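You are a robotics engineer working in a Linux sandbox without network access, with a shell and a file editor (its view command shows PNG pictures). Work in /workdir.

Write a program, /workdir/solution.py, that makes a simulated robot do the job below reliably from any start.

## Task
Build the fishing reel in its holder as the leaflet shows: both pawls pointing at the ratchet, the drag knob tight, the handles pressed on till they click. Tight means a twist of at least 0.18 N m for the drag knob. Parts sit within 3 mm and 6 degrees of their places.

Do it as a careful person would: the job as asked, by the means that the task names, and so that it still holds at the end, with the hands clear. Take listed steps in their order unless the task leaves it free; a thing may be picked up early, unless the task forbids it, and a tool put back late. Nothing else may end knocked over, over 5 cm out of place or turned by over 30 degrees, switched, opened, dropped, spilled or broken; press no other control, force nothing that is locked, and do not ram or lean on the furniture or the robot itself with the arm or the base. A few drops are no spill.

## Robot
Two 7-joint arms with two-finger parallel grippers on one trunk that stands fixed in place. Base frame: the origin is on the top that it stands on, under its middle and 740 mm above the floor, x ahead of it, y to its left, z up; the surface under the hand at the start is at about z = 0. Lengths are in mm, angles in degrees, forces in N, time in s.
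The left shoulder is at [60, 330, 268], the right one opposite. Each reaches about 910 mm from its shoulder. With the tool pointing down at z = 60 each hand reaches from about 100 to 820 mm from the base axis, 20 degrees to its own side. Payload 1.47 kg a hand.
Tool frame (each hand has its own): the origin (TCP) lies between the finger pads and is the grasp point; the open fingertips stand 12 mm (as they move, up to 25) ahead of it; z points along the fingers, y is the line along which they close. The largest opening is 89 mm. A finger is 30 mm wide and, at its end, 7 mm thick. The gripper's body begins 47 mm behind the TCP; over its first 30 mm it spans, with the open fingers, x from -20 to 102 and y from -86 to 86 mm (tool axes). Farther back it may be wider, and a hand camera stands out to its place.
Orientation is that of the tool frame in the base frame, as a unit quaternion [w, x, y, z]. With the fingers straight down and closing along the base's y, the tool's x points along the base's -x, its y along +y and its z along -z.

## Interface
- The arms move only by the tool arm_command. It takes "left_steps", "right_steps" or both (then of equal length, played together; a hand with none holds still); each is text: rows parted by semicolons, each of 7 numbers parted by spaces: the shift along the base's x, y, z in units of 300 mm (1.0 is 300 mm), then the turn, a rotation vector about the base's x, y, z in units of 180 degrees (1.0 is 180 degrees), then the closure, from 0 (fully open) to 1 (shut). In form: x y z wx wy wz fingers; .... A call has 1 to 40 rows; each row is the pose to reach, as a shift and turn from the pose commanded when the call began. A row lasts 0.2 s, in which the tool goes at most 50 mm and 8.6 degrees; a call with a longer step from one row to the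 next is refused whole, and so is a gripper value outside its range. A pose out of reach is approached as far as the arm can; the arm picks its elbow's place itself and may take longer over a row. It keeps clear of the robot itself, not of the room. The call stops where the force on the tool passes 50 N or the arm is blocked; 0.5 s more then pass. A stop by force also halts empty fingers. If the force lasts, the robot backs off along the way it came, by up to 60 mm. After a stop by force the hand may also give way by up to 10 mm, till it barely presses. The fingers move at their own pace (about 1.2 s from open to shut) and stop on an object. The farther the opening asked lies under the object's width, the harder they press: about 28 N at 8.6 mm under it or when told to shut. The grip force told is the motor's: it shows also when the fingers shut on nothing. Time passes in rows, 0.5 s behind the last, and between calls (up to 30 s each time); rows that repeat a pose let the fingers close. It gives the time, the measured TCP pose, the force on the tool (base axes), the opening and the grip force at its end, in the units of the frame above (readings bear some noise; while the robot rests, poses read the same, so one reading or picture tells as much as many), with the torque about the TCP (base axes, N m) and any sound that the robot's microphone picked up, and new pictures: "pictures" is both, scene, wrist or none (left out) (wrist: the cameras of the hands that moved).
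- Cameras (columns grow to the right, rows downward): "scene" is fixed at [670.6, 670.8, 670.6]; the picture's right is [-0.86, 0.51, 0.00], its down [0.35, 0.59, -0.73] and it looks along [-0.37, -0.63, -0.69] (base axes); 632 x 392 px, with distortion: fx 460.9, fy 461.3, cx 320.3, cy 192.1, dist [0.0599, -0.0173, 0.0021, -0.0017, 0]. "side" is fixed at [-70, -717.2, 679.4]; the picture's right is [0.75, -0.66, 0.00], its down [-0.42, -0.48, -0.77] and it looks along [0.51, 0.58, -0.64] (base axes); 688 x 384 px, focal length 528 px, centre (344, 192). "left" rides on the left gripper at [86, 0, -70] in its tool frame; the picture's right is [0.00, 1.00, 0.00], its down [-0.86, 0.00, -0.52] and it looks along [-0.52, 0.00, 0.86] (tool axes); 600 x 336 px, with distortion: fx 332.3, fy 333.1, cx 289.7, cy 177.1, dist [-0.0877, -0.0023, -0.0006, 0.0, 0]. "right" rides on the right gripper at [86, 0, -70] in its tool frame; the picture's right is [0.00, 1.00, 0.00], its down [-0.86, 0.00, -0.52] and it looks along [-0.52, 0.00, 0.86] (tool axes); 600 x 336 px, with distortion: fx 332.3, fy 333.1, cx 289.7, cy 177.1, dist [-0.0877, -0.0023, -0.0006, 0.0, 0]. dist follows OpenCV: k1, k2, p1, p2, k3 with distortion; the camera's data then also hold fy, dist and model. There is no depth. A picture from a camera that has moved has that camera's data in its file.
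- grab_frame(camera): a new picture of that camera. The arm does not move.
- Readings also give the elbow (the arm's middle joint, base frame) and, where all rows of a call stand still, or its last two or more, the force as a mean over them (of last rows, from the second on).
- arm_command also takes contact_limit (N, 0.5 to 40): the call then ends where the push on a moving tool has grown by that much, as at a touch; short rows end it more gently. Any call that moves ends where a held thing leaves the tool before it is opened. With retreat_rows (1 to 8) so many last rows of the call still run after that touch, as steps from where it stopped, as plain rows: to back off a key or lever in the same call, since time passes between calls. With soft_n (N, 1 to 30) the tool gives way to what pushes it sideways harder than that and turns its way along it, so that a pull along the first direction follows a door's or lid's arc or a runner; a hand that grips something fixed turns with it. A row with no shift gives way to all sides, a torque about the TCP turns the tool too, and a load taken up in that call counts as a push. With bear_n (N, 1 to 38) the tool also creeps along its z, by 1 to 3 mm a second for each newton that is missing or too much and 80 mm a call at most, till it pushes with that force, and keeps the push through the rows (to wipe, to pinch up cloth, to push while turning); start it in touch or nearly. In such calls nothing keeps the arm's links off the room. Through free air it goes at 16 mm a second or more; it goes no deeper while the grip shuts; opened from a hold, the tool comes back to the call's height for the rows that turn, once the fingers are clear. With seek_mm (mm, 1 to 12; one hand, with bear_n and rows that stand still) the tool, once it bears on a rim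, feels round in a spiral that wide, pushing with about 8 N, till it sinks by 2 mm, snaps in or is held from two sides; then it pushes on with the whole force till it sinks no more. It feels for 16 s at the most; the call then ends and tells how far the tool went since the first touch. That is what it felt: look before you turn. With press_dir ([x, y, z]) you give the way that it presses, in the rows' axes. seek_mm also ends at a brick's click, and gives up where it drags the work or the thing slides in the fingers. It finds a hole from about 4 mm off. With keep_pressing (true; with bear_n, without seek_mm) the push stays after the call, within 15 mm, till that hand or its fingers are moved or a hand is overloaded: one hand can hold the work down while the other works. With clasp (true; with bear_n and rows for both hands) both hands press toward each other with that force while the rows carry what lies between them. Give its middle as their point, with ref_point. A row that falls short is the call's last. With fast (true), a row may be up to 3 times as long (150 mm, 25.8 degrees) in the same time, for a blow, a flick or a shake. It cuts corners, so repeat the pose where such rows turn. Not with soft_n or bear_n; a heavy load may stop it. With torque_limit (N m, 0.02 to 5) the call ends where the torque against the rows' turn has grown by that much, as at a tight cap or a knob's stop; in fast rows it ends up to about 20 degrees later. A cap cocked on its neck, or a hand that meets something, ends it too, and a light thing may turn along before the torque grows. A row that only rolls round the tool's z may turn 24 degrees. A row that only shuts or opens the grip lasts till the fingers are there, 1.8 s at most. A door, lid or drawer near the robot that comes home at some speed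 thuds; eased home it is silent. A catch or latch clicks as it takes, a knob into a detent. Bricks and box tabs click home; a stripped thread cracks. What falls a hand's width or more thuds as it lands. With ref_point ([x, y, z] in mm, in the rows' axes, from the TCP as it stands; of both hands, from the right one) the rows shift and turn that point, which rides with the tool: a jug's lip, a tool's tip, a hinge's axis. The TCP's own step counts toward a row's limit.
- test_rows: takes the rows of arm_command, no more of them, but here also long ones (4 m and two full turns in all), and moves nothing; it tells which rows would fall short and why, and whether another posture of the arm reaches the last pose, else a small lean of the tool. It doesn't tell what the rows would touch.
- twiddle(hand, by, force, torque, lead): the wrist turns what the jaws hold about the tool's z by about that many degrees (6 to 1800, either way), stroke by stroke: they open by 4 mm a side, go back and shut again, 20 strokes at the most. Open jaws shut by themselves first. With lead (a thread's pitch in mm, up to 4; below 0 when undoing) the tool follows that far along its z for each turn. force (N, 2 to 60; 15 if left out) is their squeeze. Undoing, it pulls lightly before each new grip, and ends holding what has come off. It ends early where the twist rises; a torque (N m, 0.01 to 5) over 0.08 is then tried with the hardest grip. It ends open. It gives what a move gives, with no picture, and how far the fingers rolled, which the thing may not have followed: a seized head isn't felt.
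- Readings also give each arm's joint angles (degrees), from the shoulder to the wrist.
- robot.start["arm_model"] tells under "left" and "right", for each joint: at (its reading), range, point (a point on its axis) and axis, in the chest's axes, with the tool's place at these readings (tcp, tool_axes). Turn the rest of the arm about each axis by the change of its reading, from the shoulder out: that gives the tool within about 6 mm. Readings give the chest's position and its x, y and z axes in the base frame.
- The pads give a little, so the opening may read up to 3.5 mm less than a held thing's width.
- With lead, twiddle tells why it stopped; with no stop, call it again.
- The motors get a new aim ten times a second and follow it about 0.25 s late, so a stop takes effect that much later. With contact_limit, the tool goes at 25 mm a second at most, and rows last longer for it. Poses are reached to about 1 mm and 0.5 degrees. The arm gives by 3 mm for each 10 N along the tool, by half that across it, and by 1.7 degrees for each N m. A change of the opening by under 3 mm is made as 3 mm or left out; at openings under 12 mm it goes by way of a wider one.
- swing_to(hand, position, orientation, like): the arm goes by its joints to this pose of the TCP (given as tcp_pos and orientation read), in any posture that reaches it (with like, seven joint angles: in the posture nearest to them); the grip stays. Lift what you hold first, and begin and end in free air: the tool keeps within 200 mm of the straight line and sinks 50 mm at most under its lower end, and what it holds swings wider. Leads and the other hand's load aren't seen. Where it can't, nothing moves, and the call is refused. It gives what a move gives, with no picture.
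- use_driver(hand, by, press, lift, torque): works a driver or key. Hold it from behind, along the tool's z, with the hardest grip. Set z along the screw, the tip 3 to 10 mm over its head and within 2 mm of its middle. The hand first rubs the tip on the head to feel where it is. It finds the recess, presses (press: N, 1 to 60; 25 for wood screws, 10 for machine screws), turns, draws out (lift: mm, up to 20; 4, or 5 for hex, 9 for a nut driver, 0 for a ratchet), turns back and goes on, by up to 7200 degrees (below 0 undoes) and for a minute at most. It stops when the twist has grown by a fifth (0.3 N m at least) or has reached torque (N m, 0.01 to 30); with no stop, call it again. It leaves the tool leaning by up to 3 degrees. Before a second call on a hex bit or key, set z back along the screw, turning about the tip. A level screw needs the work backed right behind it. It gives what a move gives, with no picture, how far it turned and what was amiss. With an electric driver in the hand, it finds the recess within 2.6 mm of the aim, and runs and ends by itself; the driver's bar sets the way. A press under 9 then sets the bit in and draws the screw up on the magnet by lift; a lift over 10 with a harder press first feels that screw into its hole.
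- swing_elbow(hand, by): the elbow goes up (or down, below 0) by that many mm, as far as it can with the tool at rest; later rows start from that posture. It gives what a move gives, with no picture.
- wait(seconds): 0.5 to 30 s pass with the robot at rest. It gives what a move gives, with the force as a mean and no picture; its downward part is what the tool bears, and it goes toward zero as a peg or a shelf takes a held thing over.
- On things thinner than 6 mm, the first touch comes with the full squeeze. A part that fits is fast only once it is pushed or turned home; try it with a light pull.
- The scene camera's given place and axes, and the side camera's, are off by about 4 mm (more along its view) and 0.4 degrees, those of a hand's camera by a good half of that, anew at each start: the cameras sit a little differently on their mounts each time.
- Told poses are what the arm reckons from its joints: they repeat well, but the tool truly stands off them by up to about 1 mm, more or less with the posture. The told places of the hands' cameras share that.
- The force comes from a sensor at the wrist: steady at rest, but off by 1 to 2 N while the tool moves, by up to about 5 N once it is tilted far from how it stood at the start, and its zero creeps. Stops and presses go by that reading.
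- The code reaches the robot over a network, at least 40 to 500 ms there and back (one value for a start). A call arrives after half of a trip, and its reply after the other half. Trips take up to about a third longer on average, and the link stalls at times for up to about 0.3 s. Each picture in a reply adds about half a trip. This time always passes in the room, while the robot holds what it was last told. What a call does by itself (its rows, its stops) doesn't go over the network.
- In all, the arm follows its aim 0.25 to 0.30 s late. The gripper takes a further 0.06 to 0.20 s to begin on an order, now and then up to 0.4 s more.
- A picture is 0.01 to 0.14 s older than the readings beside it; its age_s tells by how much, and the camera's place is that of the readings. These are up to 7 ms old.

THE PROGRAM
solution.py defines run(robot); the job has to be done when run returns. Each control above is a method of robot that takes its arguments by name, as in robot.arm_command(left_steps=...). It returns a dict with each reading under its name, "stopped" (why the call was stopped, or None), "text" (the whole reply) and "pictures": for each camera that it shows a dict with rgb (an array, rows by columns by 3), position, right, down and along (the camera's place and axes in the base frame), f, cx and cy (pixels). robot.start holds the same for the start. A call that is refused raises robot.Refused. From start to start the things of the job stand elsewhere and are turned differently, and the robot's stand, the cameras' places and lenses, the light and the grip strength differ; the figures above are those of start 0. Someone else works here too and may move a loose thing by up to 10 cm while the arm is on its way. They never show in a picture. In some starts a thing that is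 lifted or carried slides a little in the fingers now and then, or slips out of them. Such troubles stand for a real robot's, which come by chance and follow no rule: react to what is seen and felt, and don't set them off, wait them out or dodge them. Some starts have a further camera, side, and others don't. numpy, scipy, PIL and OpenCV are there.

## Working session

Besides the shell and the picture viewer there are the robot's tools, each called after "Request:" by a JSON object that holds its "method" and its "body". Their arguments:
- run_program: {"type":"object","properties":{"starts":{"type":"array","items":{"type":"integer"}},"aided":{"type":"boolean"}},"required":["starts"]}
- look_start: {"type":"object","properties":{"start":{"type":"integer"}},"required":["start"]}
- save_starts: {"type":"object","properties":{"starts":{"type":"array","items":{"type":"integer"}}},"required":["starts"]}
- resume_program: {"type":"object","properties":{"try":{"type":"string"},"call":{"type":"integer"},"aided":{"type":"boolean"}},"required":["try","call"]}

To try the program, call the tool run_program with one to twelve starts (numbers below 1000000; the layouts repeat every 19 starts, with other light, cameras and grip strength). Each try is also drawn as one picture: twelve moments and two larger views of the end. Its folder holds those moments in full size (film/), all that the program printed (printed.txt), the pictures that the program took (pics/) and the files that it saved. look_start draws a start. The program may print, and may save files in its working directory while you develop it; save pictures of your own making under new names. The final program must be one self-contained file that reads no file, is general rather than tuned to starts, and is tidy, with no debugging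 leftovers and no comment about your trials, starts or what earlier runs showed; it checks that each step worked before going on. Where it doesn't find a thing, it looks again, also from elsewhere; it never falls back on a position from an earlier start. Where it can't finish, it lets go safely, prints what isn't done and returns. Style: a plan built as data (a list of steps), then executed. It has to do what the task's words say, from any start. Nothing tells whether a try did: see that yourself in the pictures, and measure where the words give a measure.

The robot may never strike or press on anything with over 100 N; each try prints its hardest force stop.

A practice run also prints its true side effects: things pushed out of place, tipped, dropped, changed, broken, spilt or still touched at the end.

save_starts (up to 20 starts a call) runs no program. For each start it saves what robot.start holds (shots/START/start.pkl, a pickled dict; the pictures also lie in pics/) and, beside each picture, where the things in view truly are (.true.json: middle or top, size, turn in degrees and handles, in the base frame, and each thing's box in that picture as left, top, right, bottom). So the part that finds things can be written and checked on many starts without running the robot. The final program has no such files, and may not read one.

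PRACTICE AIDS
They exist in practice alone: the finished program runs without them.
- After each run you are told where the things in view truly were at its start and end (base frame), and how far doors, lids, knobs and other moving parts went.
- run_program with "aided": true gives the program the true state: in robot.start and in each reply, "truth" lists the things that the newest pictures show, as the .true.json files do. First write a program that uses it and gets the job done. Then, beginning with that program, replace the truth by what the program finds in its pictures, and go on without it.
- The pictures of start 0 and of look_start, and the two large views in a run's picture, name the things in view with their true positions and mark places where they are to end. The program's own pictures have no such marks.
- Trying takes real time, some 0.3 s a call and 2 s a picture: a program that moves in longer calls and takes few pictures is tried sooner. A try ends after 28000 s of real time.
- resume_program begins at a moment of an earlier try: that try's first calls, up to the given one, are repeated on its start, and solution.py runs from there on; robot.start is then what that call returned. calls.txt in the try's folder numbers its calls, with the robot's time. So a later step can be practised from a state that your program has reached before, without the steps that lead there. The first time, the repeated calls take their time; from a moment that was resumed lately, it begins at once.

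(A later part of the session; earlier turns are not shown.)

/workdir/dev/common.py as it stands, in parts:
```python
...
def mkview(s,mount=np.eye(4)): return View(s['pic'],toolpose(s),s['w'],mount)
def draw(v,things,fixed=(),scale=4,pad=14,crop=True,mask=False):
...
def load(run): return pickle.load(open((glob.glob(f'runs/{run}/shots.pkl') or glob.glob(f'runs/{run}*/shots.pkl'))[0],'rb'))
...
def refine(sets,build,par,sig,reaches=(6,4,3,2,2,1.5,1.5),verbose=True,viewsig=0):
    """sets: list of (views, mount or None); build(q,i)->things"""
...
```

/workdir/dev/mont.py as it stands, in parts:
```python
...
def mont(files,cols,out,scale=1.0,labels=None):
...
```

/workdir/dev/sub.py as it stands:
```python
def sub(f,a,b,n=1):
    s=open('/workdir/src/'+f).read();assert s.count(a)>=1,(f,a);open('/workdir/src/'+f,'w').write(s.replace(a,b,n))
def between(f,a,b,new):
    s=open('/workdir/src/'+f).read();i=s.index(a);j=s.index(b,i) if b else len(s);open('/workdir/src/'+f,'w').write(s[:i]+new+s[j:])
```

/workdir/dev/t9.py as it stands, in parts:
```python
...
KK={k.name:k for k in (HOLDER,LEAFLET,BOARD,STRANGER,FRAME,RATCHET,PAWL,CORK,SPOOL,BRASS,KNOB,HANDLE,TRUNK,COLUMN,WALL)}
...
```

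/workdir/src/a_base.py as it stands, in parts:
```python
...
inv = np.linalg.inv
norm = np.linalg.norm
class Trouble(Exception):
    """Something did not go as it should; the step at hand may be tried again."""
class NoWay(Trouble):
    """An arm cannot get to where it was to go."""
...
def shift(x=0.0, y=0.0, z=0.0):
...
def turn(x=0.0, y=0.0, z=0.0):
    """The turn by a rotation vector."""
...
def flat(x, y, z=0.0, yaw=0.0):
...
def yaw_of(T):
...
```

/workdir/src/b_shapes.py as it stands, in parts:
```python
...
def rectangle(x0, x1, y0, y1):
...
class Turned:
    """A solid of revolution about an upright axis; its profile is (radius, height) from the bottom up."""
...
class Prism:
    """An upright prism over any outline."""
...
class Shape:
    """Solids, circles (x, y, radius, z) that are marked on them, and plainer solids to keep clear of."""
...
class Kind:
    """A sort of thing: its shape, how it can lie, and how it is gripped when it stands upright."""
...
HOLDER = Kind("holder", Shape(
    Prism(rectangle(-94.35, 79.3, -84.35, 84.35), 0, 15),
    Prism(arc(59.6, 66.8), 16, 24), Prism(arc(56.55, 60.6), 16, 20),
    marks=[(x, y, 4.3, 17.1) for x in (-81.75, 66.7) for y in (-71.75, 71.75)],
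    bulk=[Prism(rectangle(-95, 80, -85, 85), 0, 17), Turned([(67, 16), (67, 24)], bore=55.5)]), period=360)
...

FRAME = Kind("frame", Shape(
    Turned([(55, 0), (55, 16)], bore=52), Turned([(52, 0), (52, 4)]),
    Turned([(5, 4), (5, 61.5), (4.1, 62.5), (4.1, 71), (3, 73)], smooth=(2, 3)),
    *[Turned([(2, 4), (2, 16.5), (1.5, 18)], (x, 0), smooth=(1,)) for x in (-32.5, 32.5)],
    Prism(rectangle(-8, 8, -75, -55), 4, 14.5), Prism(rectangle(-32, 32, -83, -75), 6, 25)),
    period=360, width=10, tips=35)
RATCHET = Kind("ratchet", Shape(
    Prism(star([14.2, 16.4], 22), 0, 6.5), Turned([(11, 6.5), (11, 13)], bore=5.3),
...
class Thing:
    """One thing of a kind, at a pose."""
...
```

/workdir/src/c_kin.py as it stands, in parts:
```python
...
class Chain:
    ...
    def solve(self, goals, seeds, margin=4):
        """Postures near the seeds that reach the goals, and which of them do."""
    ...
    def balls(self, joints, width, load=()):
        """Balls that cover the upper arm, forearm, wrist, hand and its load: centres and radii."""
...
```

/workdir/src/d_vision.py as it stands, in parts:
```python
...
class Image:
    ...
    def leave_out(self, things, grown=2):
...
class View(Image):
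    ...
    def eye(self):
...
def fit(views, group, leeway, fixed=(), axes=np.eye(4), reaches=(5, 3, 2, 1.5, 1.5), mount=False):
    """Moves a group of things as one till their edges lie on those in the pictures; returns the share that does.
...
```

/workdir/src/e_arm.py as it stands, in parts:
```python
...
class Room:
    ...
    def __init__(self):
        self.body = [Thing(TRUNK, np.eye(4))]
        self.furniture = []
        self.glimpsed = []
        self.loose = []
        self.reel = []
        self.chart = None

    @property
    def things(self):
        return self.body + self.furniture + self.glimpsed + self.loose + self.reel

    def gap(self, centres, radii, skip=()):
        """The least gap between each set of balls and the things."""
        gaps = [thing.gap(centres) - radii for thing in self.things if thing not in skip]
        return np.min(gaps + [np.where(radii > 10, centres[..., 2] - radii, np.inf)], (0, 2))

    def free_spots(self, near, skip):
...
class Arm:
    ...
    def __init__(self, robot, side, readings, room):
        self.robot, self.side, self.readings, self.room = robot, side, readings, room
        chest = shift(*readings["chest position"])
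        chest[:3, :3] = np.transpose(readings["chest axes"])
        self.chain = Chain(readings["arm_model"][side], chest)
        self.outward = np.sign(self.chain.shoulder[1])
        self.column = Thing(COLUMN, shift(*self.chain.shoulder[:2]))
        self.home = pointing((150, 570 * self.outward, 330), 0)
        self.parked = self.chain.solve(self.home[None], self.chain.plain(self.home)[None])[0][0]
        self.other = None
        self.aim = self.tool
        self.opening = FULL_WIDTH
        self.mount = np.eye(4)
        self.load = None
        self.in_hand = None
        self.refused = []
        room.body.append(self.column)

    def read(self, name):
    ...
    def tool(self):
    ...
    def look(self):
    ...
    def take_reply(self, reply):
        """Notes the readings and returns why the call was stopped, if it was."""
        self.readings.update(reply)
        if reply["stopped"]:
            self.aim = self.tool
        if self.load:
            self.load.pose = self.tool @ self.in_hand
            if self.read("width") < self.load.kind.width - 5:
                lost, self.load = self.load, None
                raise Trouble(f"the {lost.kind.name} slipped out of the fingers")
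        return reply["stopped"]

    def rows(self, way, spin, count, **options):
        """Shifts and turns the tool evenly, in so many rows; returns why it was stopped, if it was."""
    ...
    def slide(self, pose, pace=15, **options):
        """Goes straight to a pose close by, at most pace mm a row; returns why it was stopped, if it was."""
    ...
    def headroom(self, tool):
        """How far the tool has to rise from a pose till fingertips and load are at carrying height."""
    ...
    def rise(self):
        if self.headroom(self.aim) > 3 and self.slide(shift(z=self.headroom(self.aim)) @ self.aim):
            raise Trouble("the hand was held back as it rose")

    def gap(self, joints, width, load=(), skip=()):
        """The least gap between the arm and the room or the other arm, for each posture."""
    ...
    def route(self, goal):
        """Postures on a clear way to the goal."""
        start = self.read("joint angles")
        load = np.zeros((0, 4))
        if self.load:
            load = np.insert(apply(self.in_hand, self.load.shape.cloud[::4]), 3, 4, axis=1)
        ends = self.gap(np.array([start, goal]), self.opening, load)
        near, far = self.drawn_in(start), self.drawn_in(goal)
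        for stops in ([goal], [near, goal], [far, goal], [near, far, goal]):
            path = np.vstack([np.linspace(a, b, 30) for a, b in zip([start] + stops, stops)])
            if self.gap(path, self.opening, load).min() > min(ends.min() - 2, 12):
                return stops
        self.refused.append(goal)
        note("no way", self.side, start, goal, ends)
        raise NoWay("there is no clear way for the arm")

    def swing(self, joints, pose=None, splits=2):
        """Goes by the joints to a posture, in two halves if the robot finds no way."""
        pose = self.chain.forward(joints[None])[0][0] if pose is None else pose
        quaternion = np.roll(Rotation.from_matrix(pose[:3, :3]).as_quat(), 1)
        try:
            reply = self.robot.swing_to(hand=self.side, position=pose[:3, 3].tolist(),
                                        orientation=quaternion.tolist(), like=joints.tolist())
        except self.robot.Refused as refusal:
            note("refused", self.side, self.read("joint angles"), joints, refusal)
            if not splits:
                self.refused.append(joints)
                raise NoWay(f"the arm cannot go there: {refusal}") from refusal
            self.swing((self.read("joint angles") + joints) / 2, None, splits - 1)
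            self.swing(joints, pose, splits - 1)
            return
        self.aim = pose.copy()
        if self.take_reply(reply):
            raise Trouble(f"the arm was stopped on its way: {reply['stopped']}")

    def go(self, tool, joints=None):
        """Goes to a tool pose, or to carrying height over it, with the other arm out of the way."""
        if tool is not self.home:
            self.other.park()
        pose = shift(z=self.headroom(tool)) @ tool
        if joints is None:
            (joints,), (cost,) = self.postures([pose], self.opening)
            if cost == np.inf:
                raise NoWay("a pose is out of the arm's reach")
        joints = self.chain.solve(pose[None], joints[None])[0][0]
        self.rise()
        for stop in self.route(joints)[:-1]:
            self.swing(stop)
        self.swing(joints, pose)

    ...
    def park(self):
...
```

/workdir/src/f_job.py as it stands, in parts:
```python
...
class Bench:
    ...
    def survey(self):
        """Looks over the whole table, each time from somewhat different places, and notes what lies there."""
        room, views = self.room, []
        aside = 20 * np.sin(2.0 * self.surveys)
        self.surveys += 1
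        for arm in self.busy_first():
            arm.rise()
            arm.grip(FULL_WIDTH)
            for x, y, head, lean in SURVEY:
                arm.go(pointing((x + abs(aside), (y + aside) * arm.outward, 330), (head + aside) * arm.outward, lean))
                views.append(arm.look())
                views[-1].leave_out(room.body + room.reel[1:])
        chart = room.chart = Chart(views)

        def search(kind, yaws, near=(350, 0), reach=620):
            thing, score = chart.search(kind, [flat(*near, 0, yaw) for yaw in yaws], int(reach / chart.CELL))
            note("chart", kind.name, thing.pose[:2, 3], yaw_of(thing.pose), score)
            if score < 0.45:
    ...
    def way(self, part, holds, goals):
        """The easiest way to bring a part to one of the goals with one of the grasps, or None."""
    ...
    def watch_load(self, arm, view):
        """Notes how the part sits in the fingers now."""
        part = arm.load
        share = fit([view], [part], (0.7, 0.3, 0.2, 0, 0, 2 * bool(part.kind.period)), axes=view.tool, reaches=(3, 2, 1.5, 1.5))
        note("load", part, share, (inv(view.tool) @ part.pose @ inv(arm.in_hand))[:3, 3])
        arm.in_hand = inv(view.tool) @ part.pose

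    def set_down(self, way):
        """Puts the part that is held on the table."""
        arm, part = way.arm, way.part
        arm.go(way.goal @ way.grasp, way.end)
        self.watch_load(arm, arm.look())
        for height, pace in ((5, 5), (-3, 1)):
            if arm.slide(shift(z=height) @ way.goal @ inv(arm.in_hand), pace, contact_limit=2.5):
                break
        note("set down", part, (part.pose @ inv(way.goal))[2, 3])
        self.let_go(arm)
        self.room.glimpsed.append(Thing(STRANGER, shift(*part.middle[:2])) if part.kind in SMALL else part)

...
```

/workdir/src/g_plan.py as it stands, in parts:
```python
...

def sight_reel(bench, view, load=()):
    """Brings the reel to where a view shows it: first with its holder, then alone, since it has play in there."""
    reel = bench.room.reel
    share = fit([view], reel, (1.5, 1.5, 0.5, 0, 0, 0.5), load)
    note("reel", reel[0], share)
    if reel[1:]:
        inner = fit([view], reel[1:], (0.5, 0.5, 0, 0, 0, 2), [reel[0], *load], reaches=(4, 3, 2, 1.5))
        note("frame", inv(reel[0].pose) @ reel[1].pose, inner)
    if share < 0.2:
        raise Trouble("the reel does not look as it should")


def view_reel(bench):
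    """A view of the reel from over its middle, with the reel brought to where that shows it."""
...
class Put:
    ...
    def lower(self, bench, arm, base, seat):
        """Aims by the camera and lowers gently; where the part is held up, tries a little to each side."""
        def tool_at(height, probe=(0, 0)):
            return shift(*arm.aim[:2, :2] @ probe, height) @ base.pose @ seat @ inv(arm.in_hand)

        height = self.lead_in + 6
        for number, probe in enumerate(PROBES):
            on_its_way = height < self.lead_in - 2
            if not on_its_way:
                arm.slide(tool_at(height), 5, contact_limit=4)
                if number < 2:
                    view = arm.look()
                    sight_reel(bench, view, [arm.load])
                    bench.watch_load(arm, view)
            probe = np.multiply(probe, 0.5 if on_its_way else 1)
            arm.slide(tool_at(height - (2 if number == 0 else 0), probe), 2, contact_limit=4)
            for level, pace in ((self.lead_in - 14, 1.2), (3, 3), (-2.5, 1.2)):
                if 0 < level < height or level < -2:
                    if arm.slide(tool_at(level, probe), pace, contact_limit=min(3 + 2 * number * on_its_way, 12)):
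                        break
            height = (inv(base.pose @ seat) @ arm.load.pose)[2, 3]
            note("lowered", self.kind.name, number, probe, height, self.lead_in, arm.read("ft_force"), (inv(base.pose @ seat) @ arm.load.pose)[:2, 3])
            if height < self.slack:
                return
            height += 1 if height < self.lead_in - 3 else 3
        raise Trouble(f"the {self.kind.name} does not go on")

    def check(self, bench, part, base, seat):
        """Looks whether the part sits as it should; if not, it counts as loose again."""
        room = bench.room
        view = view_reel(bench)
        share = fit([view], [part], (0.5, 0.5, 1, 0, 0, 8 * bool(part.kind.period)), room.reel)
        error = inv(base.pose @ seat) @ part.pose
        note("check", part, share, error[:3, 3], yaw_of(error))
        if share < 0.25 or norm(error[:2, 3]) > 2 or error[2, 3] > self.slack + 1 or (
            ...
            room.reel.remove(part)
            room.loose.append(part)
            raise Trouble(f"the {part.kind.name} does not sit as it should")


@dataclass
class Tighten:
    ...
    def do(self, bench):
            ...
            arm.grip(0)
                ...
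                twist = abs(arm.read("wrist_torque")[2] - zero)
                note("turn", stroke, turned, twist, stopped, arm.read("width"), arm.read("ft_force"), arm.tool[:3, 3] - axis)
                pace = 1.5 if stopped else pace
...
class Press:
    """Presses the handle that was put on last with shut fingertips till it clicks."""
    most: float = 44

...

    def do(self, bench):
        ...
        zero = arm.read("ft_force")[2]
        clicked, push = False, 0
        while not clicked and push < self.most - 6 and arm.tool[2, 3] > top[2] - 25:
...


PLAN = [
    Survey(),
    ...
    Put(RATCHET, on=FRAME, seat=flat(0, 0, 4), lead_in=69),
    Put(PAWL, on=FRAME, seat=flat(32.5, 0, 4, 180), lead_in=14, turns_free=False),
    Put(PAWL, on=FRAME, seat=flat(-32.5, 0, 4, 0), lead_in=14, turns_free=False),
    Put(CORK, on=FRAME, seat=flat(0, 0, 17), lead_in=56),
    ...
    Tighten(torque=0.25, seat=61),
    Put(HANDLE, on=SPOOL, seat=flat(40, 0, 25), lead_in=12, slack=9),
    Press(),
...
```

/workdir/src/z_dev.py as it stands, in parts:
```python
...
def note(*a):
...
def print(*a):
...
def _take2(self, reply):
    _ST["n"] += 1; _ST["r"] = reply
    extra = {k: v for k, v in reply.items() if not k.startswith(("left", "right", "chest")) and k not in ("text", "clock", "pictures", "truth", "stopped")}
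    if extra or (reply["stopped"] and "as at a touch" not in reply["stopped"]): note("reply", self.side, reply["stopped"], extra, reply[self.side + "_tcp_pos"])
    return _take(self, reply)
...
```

View /workdir/dev/o.png

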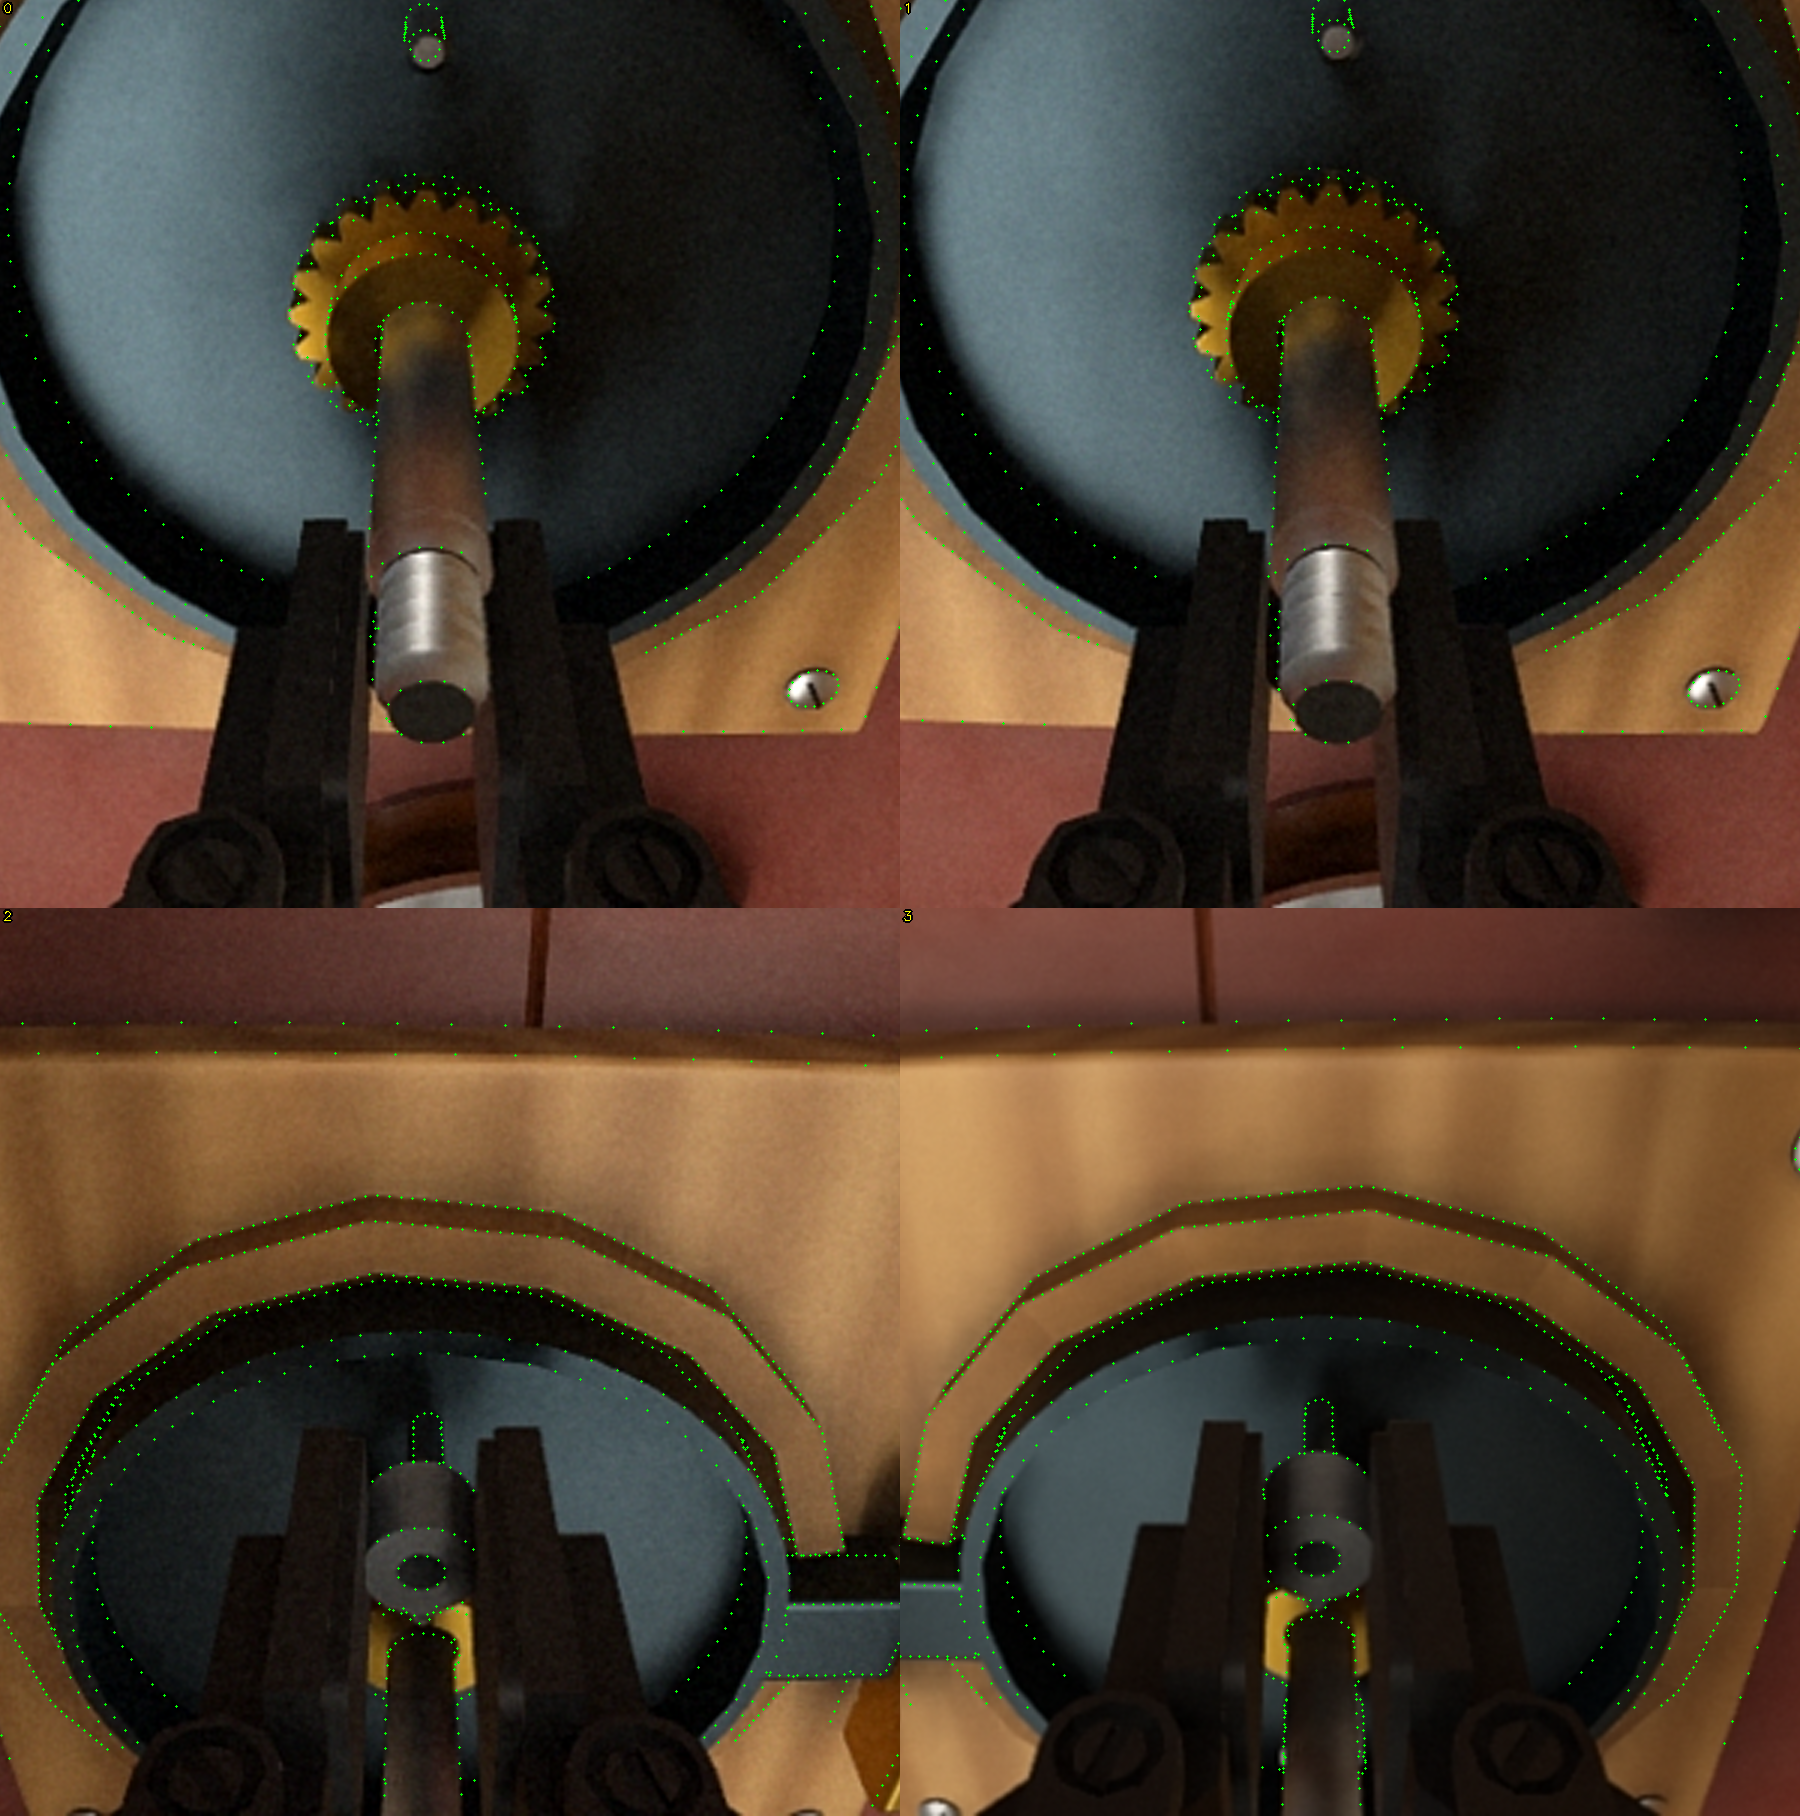

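```bash
cd /workdir; cat > dev/geo8.py <<'E'
exec(open('dev/t9.py').read().split("if __name__")[0])
import re
sets=[];info=[]
for k in (0,1,4,5):
    S=load(f'014_start{k}');log=open(f'runs/014_start{k}/log.txt').read()
    idx=[int(m) for m in re.findall(r'#(\d+) c\d+ check (?:frame|ratchet)',log)]
    nxt=[int(m) for m in re.findall(r'#(\d+) c\d+ reel holder',log)]
    for i in idx:
        j=min(n for n in nxt if n>i);V=[]
        for n in (i,j):
            s=S[n];v=mkview(s);v.told=v.told@s['mount']
            if s['load']: v.leave_out([Thing(KK[s['load'][0]],s['load'][1])],4)
            V.append(v)
        reel=S[j]['reel'];sets.append((V,np.eye(4)));info.append(reel);print(k,i,j,S[i]['side'],S[j]['side'])
par=dict(ro=55,ri=52,rh=16,fl=4,st=73,sr=4.1,tr=3,ch=71,s1=61.5,s2=62.5,r5=5,px=32.5,pr=2,pt=18,ptr=1.5,fw=32,f0=-83,f1=-75,fz0=6,fz1=25,nw=8,nz=14.5,fz=16,hr=11,hh=13)
sig={k:1 for k in par};sig['fz']=0.01
for i,r in enumerate(info):
    for n,s in (('hx',1),('hy',1),('hz',.4),('ha',.5),('fx',1.5),('fy',1.5),('fa',2),('rx',.3),('ry',.3)): par[f'v{n}{i}']=0;sig[f'v{n}{i}']=s
def build(q,i):
    r=info[i];g=lambda n:q[f'v{n}{i}']
    H=flat(r[0][1][0,3]+g('hx'),r[0][1][1,3]+g('hy'),g('hz'),yaw_of(r[0][1])+g('ha'))
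    F0=inv(r[0][1])@r[1][1];F=H@flat(F0[0,3]+g('fx'),F0[1,3]+g('fy'),q['fz'],yaw_of(F0)+g('fa'))
    sh=Shape(Turned([(q['ro'],0),(q['ro'],q['rh'])],bore=q['ri']),Turned([(q['ri'],0),(q['ri'],q['fl'])]),
      Turned([(q['r5'],q['fl']),(q['r5'],q['s1']),(q['sr'],q['s2']),(q['sr'],q['ch']),(q['tr'],q['st'])],smooth=(2,3)),
      *[Turned([(q['pr'],q['fl']),(q['pr'],q['pt']-1.5),(q['ptr'],q['pt'])],(x*q['px'],0),smooth=(1,)) for x in (-1,1)],
      Prism(rectangle(-q['nw'],q['nw'],q['f1'],-55),4,q['nz']),Prism(rectangle(-q['fw'],q['fw'],q['f0'],q['f1']),q['fz0'],q['fz1']))
    out=[Thing(HOLDER,H),Thing(Kind('f',sh),F)]
    if len(r)>2: out.append(Thing(Kind('r',Shape(Turned([(q['hr'],6.5),(q['hr'],q['hh'])],bore=5.3))),F@shift(g('rx'),g('ry'),4)))
    return out
q,L=refine(sets,build,par,sig,reaches=(5,4,3,2,1.5),viewsig=0.4)
ims=[]
for n in (2,3,10,11):
    pass
seen={}
for v,t,o in L: seen.setdefault(id(v),(v,[t,*o]))
vs=list(seen.values())
mont([draw(v,th,scale=3,crop=False)[:,450:1350] for v,th in (vs[12],vs[15])],2,'dev/o.png')
E
timeout 570 python3 dev/geo8.py
```

```text
0 25 33 left left
0 34 38 left left
1 24 29 left left
1 30 36 left left
4 25 31 left right
4 32 36 right left
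5 25 34 left left
5 35 39 left left
n 19677 met 0.74 med 0.193
  ro 54.74(0.02), ri 51.37(0.02), rh 15.66(0.06), fl 4.17(0.09), st 72.70(0.25), sr 4.17(0.09), tr 3.09(0.08), ch 71.00(1.00), s1 62.30(0.47), s2 62.50(1.00), r5 4.91(0.02), px 32.36(0.04), pr 2.42(0.03), pt 17.57(0.18), ptr 1.46(0.04), fw 31.22(0.11), f0 -79.35(0.10), f1 -75.30(0.08), fz0 9.22(0.16), fz1 27.01(0.13), nw 8.04(0.04), nz 14.60(0.10), fz 16.00(0.01), hr 10.93(0.04), hh 12.95(0.16)
```

```bash
cd /workdir; python3 - <<'E'
exec(open('dev/sub.py').read())
between('b_shapes.py','FRAME = Kind','RATCHET = Kind','''FRAME = Kind("frame", Shape(
    Turned([(54.8, 0), (54.8, 15.8)], bore=51.4), Turned([(51.4, 0), (51.4, 4)]),
    Turned([(4.95, 4), (4.95, 62), (4.15, 62.5), (4.15, 71), (3.1, 72.8)], smooth=(2, 3)),
    *[Turned([(2.45, 4), (2.45, 16.2), (1.5, 17.7)], (x, 0), smooth=(1,)) for x in (-32.4, 32.4)],
    Prism(rectangle(-8, 8, -75.3, -55), 4, 14.6), Prism(rectangle(-31.2, 31.2, -79.5, -75.3), 9.2, 27)),
    period=360, width=10, tips=35)
''')
sub('g_plan.py','flat(32.5, 0, 4, 180)','flat(32.4, 0, 4, 180)')
sub('g_plan.py','flat(-32.5, 0, 4, 0)','flat(-32.4, 0, 4, 0)')
sub('e_arm.py','''        self.refused = []
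''','''        self.refused = []
        self.snapped = False
''')
sub('e_arm.py','''        if reply["stopped"]:
            self.aim = self.tool
''','''        self.snapped |= "snap" in reply.get("heard", "")
        if reply["stopped"]:
            self.aim = self.tool
''')
between('e_arm.py','    def go(self','    @property\n    def idle','''    def stand_off(self, tool, joints):
        """The pose or the nearest one ahead of it that is far enough from the robot's body for a swing, and its posture."""
        tools = np.array([shift(x) @ tool for x in range(0, 300, 20)])
        postures, reached = self.chain.solve(tools, np.tile(joints, (len(tools), 1)))
        centres, radii = self.chain.balls(postures, self.opening)
        gaps = np.min([thing.gap(centres[:, 12:]) - radii[12:] for thing in self.room.body], (0, 2))
        first = np.argmax(reached & (gaps > 70))
        return tools[first], postures[first]

    def glide(self, pose):
        """Goes straight to a pose through free air."""
        if norm(pose[:3, 3] - self.aim[:3, 3]) > 3:
            if self.slide(pose) or norm(pose[:3, 3] - self.tool[:3, 3]) > 6:
                self.aim = self.tool
                raise NoWay("the hand was held back")

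    def go(self, tool, joints=None):
        """Goes to a tool pose, or to carrying height over it, with the other arm out of the way."""
        if tool is not self.home:
            self.other.park()
        pose = shift(z=self.headroom(tool)) @ tool
        if joints is None:
            (joints,), (cost,) = self.postures([pose], self.opening)
            if cost == np.inf:
                raise NoWay("a pose is out of the arm's reach")
        self.rise()
        self.glide(self.stand_off(self.aim, self.read("joint angles"))[0])
        try:
            ahead, posture = self.stand_off(pose, joints)
            for stop in self.route(posture)[:-1]:
                self.swing(stop)
            self.swing(posture, ahead)
            self.glide(pose)
        except NoWay:
            self.refused.append(joints)
            raise

''')
sub('e_arm.py','''        self.refused.append(goal)
''','')
sub('e_arm.py','''                self.refused.append(joints)
                raise NoWay(f"the arm cannot''','''                raise NoWay(f"the arm cannot''')
sub('e_arm.py','''        if self.headroom(self.aim) > 3 and self.slide(shift(z=self.headroom(self.aim)) @ self.aim):
            raise Trouble("the hand was held back as it rose")''','''        self.glide(shift(z=self.headroom(self.aim)) @ self.aim)''')
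sub('f_job.py','''(0.7, 0.3, 0.2, 0, 0, 2 * bool(part.kind.period)), axes=view.tool, reaches=(3, 2, 1.5, 1.5))''',
 '''(0.7, 0.3, 0.2, 0, 0, 2 * bool(part.kind.period)), self.room.reel, view.tool, (3, 2, 1.5, 1.5))''')
sub('f_job.py','''        arm.rise()
        self.watch_load(arm, arm.look())

    def watch''','''        arm.snapped = False
        arm.rise()
        self.watch_load(arm, arm.look())

    def watch''')
sub('g_plan.py','''        arm.go(way.goal @ way.grasp, way.end)
        self.lower(''','''        arm.go(way.goal @ way.grasp, way.end)
        bench.watch_load(arm, arm.look())
        self.lower(''')
sub('g_plan.py','''            raise Trouble(f"the {part.kind.name} does not sit as it should")
''','''            raise Trouble(f"the {part.kind.name} does not sit as it should")
        part.pose = base.pose @ seat @ flat(*error[:2, 3], 0, yaw_of(error))
''')
sub('g_plan.py','''        view = view_reel(bench)
        share = fit([view], [part], (0.5, 0.5, 1,''','''        part.pose = base.pose @ seat @ turn(z=yaw_of(inv(base.pose @ seat) @ part.pose))
        view = view_reel(bench)
        share = fit([view], [part], (0.5, 0.5, 1,''')
sub('g_plan.py','''def sight_reel(bench, view, load=()):
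    """Brings the reel to where a view shows it: first with its holder, then alone, since it has play in there."""''','''def sight_reel(bench, view, load=(), play=0.5):
    """Brings the reel to where a view shows it: first with its holder, then alone, since it has play in there."""''')
sub('g_plan.py','(0.5, 0.5, 0, 0, 0, 2), [reel[0], *load]','play * np.array([1, 1, 0, 0, 0, 4]), [reel[0], *load]')
sub('g_plan.py','sight_reel(bench, view, [arm.load])','sight_reel(bench, view, [arm.load], 0.5 if number else 0.03)')
between('g_plan.py','        clicked, push = False, 0','PLAN = [','''        push = 0
        while not arm.snapped and push < self.most and arm.tool[2, 3] > top[2] - 8:
            arm.rows((0, 0, -1.8), (0, 0, 0), 2)
            push = arm.read("ft_force")[2] - zero
            note("press", arm.tool[2, 3] - top[2], push, arm.snapped)
        arm.rise()
        if not arm.snapped:
            raise Trouble("the handle did not click")


''')
sub('g_plan.py','most: float = 44','most: float = 40')
sub('g_plan.py','lead_in=12, slack=9','lead_in=12, slack=4',2)
sub('g_plan.py','arm.read("width"), arm.read("ft_force"), arm.tool[:3, 3] - axis)','arm.read("wrist_torque")[2], arm.read("ft_force"))')
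sub('g_plan.py','note("turn", stroke, turned, twist, stopped,','note("turn", stroke, turned, twist, bool(stopped),')
sub('z_dev.py','''"as at a touch" not in reply["stopped"]''','''"as was asked" not in reply["stopped"] and "amount asked" not in reply["stopped"]''')
sub('z_dev.py','''("left", "right", "chest")''','''("left", "right", "chest", "stopped")''')
E
dev/build.sh; grep -h "heard" runs/014_start*/log.txt | cut -c1-100
```

```text
1450 solution.py
1092.2 #115 c583 reply right None {'heard': 'snap'} [326.30 -59.00 113.20]
1060.5 #116 c640 reply right None {'heard': 'snap'} [377.70 90.60 113.10]
```

Request:
{"method": "run_program", "body": {"starts": [0,4,8,9,10,13,14,15], "aided": true}}

```text
start 0: the program ran to its end; ended at 307 s after 204 calls; force stops 0; side effects: reel spool is still touched; picture: runs/016_start0/film.png
truly, at the start (base frame, mm): reel frame middle [275.0, 171.0, 37.0], turned 59.0 degrees; brass ratchet middle [462.0, 346.0, 7.0], turned -123.0 degrees; steel pawl middle [369.0, 306.0, 6.0], turned 28.0 degrees; steel pawl middle [421.0, 236.0, 6.0], turned -69.0 degrees; cork washer middle [497.0, 206.0, 23.0], turned -63.0 degrees; reel spool middle [215.0, -217.0, 19.0], turned -46.0 degrees; brass washer middle [528.0, 143.0, 22.0], turned -63.0 degrees; drag knob middle [420.0, -219.0, 8.0], turned -32.0 degrees; reel handle middle [271.0, -356.0, 8.0], turned -37.0 degrees; reel handle middle [519.0, -404.0, 8.0], turned -73.0 degrees; fishing reel leaflet middle [667.0, -141.0, 133.0], turned -91.0 degrees; peg board middle [512.0, 174.0, 12.0], turned -63.0 degrees
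truly, at the end (base frame, mm): reel frame middle [361.0, -50.0, 53.0], turned -90.0 degrees; brass ratchet middle [375.0, -50.0, 27.0], turned -171.0 degrees; steel pawl middle [375.0, -21.0, 26.0], turned -89.0 degrees; steel pawl middle [375.0, -78.0, 26.0], turned 90.0 degrees; cork washer middle [375.0, -50.0, 36.0], turned -105.0 degrees; reel spool middle [215.0, -217.0, 109.0], turned -46.0 degrees; brass washer middle [528.0, 143.0, 22.0], turned -63.0 degrees; drag knob middle [420.0, -219.0, 8.0], turned -32.0 degrees; reel handle middle [271.0, -356.0, 8.0], turned -37.0 degrees; reel handle middle [519.0, -404.0, 8.0], turned -73.0 degrees
put the spool on the frame: the hand was held back
put the spool on the frame: the hand was held back
put the spool on the frame: the hand was held back
Not done: put the spool on the frame; put the brass washer on the frame; put the drag knob on the frame; tight
", line 848, in glide
    raise NoWay("the hand was held back")
<run_path>.NoWay: the hand was held back

start 4: the program ran to its end; ended at 304 s after 190 calls; force stops 0; side effects: none; picture: runs/016_start4/film.png
truly, at the start (base frame, mm): reel frame middle [252.0, 129.0, 37.0], turned -39.0 degrees; brass ratchet middle [277.0, 335.0, 7.0], turned -5.0 degrees; steel pawl middle [219.0, 280.0, 6.0], turned 65.0 degrees; steel pawl middle [389.0, 230.0, 6.0], turned 45.0 degrees; cork washer middle [489.0, 192.0, 23.0], turned -116.0 degrees; reel spool middle [221.0, -240.0, 19.0], turned 51.0 degrees; brass washer middle [459.0, 129.0, 22.0], turned -116.0 degrees; drag knob middle [470.0, -259.0, 8.0], turned 39.0 degrees; reel handle middle [460.0, -314.0, 8.0], turned 110.0 degrees; reel handle middle [462.0, -407.0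, 8.0], turned 100.0 degrees; fishing reel leaflet middle [656.0, -77.0, 133.0], turned -87.0 degrees; peg board middle [474.0, 161.0, 12.0], turned -116.0 degrees; fishing bobber middle [665.0, 510.0, 15.0], turned -90.0 degrees; fishing bobber middle [715.0, 450.0, 15.0], turned -90.0 degrees
truly, at the end (base frame, mm): reel frame middle [361.0, -51.0, 53.0], turned -90.0 degrees; brass ratchet middle [376.0, -50.0, 27.0], turned -33.0 degrees; steel pawl middle [219.0, 280.0, 6.0], turned 65.0 degrees; steel pawl middle [376.0, -79.0, 26.0], turned 90.0 degrees; cork washer middle [489.0, 192.0, 23.0], turned -116.0 degrees; reel spool middle [221.0, -240.0, 19.0], turned 51.0 degrees; brass washer middle [459.0, 129.0, 22.0], turned -116.0 degrees; drag knob middle [470.0, -259.0, 8.0], turned 39.0 degrees; reel handle middle [460.0, -314.0, 8.0], turned 110.0 degrees; reel handle middle [462.0, -407.0, 8.0], turned 100.0 degrees
put the pawl on the frame: the hand was held back
put the pawl on the frame: the arm cannot go there: it found no way there; nothing moved
put the pawl on the frame: the hand was held back
put the pawl on the frame: the arm cannot go there: it found no way there; nothing moved
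Not done: put the pawl on the frame; put the cork washer on the frame; put the spool on the frame; put the bra

start 8: the program ran to its end; ended at 351 s after 187 calls; force stops 0; side effects: none; picture: runs/016_start8/film.png
truly, at the start (base frame, mm): reel frame middle [223.0, 82.0, 37.0], turned -157.0 degrees; brass ratchet middle [284.0, 317.0, 7.0], turned 57.0 degrees; steel pawl middle [211.0, 264.0, 6.0], turned 163.0 degrees; steel pawl middle [480.0, 118.0, 6.0], turned 107.0 degrees; cork washer middle [363.0, 112.0, 23.0], turned -70.0 degrees; reel spool middle [207.0, -401.0, 19.0], turned 33.0 degrees; brass washer middle [387.0, 46.0, 22.0], turned -70.0 degrees; drag knob middle [450.0, -259.0, 8.0], turned -18.0 degrees; reel handle middle [354.0, -271.0, 13.0], turned -80.0 degrees; reel handle middle [374.0, -435.0, 8.0], turned -2.0 degrees; fishing reel leaflet middle [600.0, -166.0, 133.0], turned -87.0 degrees; peg board middle [375.0, 79.0, 12.0], turned -70.0 degrees; fishing bobber middle [665.0, 400.0, 15.0], turned -90.0 degrees; fishing bobber middle [615.0, 460.0, 15.0], turned -90.0 degrees
truly, at the end (base frame, mm): reel frame middle [312.0, -101.0, 53.0], turned -90.0 degrees; brass ratchet middle [326.0, -101.0, 27.0], turned 36.0 degrees; steel pawl middle [211.0, 264.0, 6.0], turned 163.0 degrees; steel pawl middle [326.0, -129.0, 26.0], turned 90.0 degrees; cork washer middle [363.0, 112.0, 23.0], turned -70.0 degrees; reel spool middle [207.0, -401.0, 19.0], turned 33.0 degrees; brass washer middle [387.0, 46.0, 22.0], turned -70.0 degrees; drag knob middle [450.0, -259.0, 8.0], turned -18.0 degrees; reel handle middle [354.0, -271.0, 13.0], turned -80.0 degrees; reel handle middle [374.0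, -435.0, 8.0], turned -2.0 degrees
put the pawl on the frame: the hand was held back
put the pawl on the frame: the hand was held back
put the pawl on the frame: the hand was held back
put the pawl on the frame: the hand was held back
Not done: put the pawl on the frame; put the cork washer on the frame; put the spool on the frame; put the bra

start 9: the program ran to its end; ended at 358 s after 231 calls; force stops 0; side effects: none; picture: runs/016_start9/film.png
truly, at the start (base frame, mm): reel frame middle [441.0, 348.0, 37.0], turned 144.0 degrees; brass ratchet middle [45.0, 229.0, 7.0], turned 145.0 degrees; steel pawl middle [151.0, 216.0, 6.0], turned -29.0 degrees; steel pawl middle [231.0, 219.0, 6.0], turned 111.0 degrees; cork washer middle [308.0, 183.0, 23.0], turned -58.0 degrees; reel spool middle [249.0, -280.0, 19.0], turned -100.0 degrees; brass washer middle [345.0, 124.0, 22.0], turned -58.0 degrees; drag knob middle [367.0, -251.0, 8.0], turned 36.0 degrees; reel handle middle [72.0, -214.0, 8.0], turned -27.0 degrees; reel handle middle [362.0, -341.0, 8.0], turned 74.0 degrees; fishing reel leaflet middle [541.0, -39.0, 133.0], turned -87.0 degrees; fishing bobber middle [565.0, 510.0, 15.0], turned -90.0 degrees; fishing bobber middle [615.0, 450.0, 15.0], turned -90.0 degrees; peg board middle [326.0, 154.0, 12.0], turned -58.0 degrees
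truly, at the end (base frame, mm): reel frame middle [518.0, 333.0, 37.0], turned 146.0 degrees; brass ratchet middle [45.0, 229.0, 7.0], turned 145.0 degrees; steel pawl middle [151.0, 216.0, 6.0], turned -29.0 degrees; steel pawl middle [231.0, 219.0, 6.0], turned 111.0 degrees; cork washer middle [308.0, 183.0, 23.0], turned -58.0 degrees; reel spool middle [249.0, -280.0, 19.0], turned -100.0 degrees; brass washer middle [345.0, 124.0, 22.0], turned -58.0 degrees; drag knob middle [367.0, -251.0, 8.0], turned 36.0 degrees; reel handle middle [72.0, -214.0, 8.0], turned -27.0 degrees; reel handle middle [362.0, -341.0, 8.0], turned 74.0 degrees
put the frame on the holder: the frame is no longer where it was
put the frame on the holder: no frame is to be seen
put the frame on the holder: no frame is to be seen
put the frame on the holder: no frame is to be seen
Not done: put the frame on the holder; put the ratchet on the frame; put the pawl on the frame; put the pawl o

start 10: the program ran to its end; ended at 473 s after 274 calls; force stops 0; side effects: none; picture: runs/016_start10/film.png
truly, at the start (base frame, mm): reel frame middle [332.0, 156.0, 37.0], turned 58.0 degrees; brass ratchet middle [356.0, 358.0, 7.0], turned -164.0 degrees; steel pawl middle [188.0, 308.0, 6.0], turned -60.0 degrees; steel pawl middle [464.0, 313.0, 6.0], turned 22.0 degrees; cork washer middle [463.0, 201.0, 23.0], turned -90.0 degrees; reel spool middle [579.0, -347.0, 19.0], turned 150.0 degrees; brass washer middle [463.0, 131.0, 22.0], turned -90.0 degrees; drag knob middle [415.0, -198.0, 8.0], turned 62.0 degrees; reel handle middle [296.0, -348.0, 8.0], turned -138.0 degrees; reel handle middle [436.0, -276.0, 8.0], turned 56.0 degrees; peg board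 middle [463.0, 166.0, 12.0], turned -90.0 degrees; fishing reel leaflet middle [642.0, -35.0, 133.0], turned -96.0 degrees; fishing bobber middle [665.0, 510.0, 15.0], turned -90.0 degrees; fishing bobber middle [715.0, 450.0, 15.0], turned -90.0 degrees
truly, at the end (base frame, mm): reel frame middle [541.0, 427.0, 37.0], turned 0.0 degrees; brass ratchet middle [356.0, 358.0, 7.0], turned -164.0 degrees; steel pawl middle [188.0, 308.0, 6.0], turned -60.0 degrees; steel pawl middle [464.0, 313.0, 6.0], turned 22.0 degrees; cork washer middle [463.0, 201.0, 23.0], turned -90.0 degrees; reel spool middle [579.0, -347.0, 19.0], turned 150.0 degrees; brass washer middle [463.0, 131.0, 22.0], turned -90.0 degrees; drag knob middle [415.0, -198.0, 8.0], turned 62.0 degrees; reel handle middle [296.0, -348.0, 8.0], turned -138.0 degrees; reel handle middle [436.0, -276.0, 8.0], turned 56.0 degrees
put the frame on the holder: the frame is no longer where it was
put the frame on the holder: the frame does not go on
put the frame on the holder: no frame is to be seen
put the frame on the holder: no frame is to be seen
Not done: put the frame on the holder; put the ratchet on the frame; put the pawl on the frame; put the pawl o

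start 13: the program ran to its end; ended at 1095 s after 719 calls; force stops 0; side effects: none; picture: runs/016_start13/film.png
truly, at the start (base frame, mm): reel frame middle [282.0, 121.0, 37.0], turned -172.0 degrees; brass ratchet middle [36.0, 153.0, 7.0], turned -26.0 degrees; steel pawl middle [269.0, 289.0, 6.0], turned -47.0 degrees; steel pawl middle [360.0, 294.0, 6.0], turned 147.0 degrees; cork washer middle [405.0, 163.0, 23.0], turned -72.0 degrees; reel spool middle [250.0, -283.0, 19.0], turned 43.0 degrees; brass washer middle [426.0, 96.0, 22.0], turned -72.0 degrees; drag knob middle [463.0, -148.0, 8.0], turned -36.0 degrees; reel handle middle [464.0, -285.0, 8.0], turned -158.0 degrees; reel handle middle [527.0, -409.0, 8.0], turned 64.0 degrees; fishing reel leaflet middle [614.0, -38.0, 133.0], turned -88.0 degrees; peg board middle [416.0, 129.0, 12.0], turned -72.0 degrees; fishing bobber middle [615.0, 460.0, 15.0], turned -90.0 degrees; fishing bobber middle [665.0, 400.0, 15.0], turned -90.0 degrees
truly, at the end (base frame, mm): reel frame middle [311.0, -101.0, 53.0], turned -90.0 degrees; brass ratchet middle [325.0, -101.0, 26.0], turned -69.0 degrees; steel pawl middle [325.0, -72.0, 26.0], turned -90.0 degrees; steel pawl middle [326.0, -129.0, 26.0], turned 89.0 degrees; cork washer middle [325.0, -101.0, 35.0], turned -105.0 degrees; reel spool middle [325.0, -102.0, 56.0], turned 90.0 degrees; brass washer middle [325.0, -101.0, 75.0], turned -105.0 degrees; drag knob middle [325.0, -101.0, 85.0], turned -40.0 degrees; reel handle middle [500.0, -340.0, 13.0], turned 23.0 degrees; reel handle middle [527.0, -409.0, 8.0], turned 64.0 degrees
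put the handle on the spool: no handle is to be seen
put the handle on the spool: no handle is to be seen
put the handle on the spool: no handle is to be seen
put the handle on the spool: no handle is to be seen
Not done: put the handle on the spool; press the handle home; put the handle on the spool; press the handle ho

start 14: the program ran to its end; ended at 692 s after 420 calls; force stops 0; side effects: none; picture: runs/016_start14/film.png
truly, at the start (base frame, mm): reel frame middle [237.0, 174.0, 37.0], turned -104.0 degrees; brass ratchet middle [315.0, 358.0, 7.0], turned 4.0 degrees; steel pawl middle [239.0, 302.0, 6.0], turned -55.0 degrees; steel pawl middle [553.0, 286.0, 6.0], turned -174.0 degrees; cork washer middle [417.0, 236.0, 23.0], turned -92.0 degrees; reel spool middle [282.0, -161.0, 19.0], turned -153.0 degrees; brass washer middle [414.0, 166.0, 22.0], turned -92.0 degrees; drag knob middle [401.0, -173.0, 8.0], turned 179.0 degrees; reel handle middle [262.0, -318.0, 8.0], turned 100.0 degrees; reel handle middle [405.0, -366.0, 8.0], turned 73.0 degrees; fishing reel leaflet middle [573.0, 44.0, 133.0], turned -87.0 degrees; peg board middle [415.0, 201.0, 12.0], turned -92.0 degrees
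truly, at the end (base frame, mm): 
put the ratchet on the frame: the ratchet slipped out of the fingers
put the ratchet on the frame: no ratchet is to be seen
put the ratchet on the frame: no ratchet is to be seen
put the ratchet on the frame: no ratchet is to be seen
Not done: put the ratchet on the frame; put the pawl on the frame; put the pawl on the frame; put the cork was

start 15: the program ran to its end; ended at 614 s after 357 calls; force stops 0; side effects: none; picture: runs/016_start15/film.png
truly, at the start (base frame, mm): reel frame middle [227.0, 169.0, 37.0], turned -65.0 degrees; brass ratchet middle [91.0, -78.0, 7.0], turned -94.0 degrees; steel pawl middle [326.0, 24.0, 6.0], turned -13.0 degrees; steel pawl middle [369.0, 154.0, 6.0], turned 72.0 degrees; cork washer middle [465.0, 65.0, 23.0], turned -94.0 degrees; reel spool middle [267.0, -496.0, 19.0], turned 41.0 degrees; brass washer middle [460.0, -5.0, 22.0], turned -94.0 degrees; drag knob middle [358.0, -373.0, 8.0], turned -173.0 degrees; reel handle middle [165.0, -253.0, 8.0], turned 3.0 degrees; reel handle middle [445.0, -415.0, 8.0], turned 146.0 degrees; fishing reel leaflet middle [645.0, -88.0, 133.0], turned -92.0 degrees; peg board middle [463.0, 30.0, 12.0], turned -94.0 degrees
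truly, at the end (base frame, mm): reel frame middle [361.0, -150.0, 53.0], turned -90.0 degrees; steel pawl middle [375.0, -178.0, 26.0], turned 89.0 degrees; steel pawl middle [375.0, -121.0, 26.0], turned -90.0 degrees; cork washer middle [375.0, -150.0, 35.0], turned -151.0 degrees; reel spool middle [376.0, -150.0, 56.0], turned 90.0 degrees; brass washer middle [376.0, -149.0, 75.0], turned -105.0 degrees; drag knob middle [375.0, -150.0, 85.0], turned -145.0 degrees; reel handle middle [165.0, -253.0, 8.0], turned 3.0 degrees; reel handle middle [445.0, -415.0, 8.0], turned 146.0 degrees
put the handle on the spool: the hand was held back
put the handle on the spool: the hand was held back
put the handle on the spool: the hand was held back
put the handle on the spool: the hand was held back
Not done: put the handle on the spool; press the handle home; put the handle on the spool; press the handle ho
```

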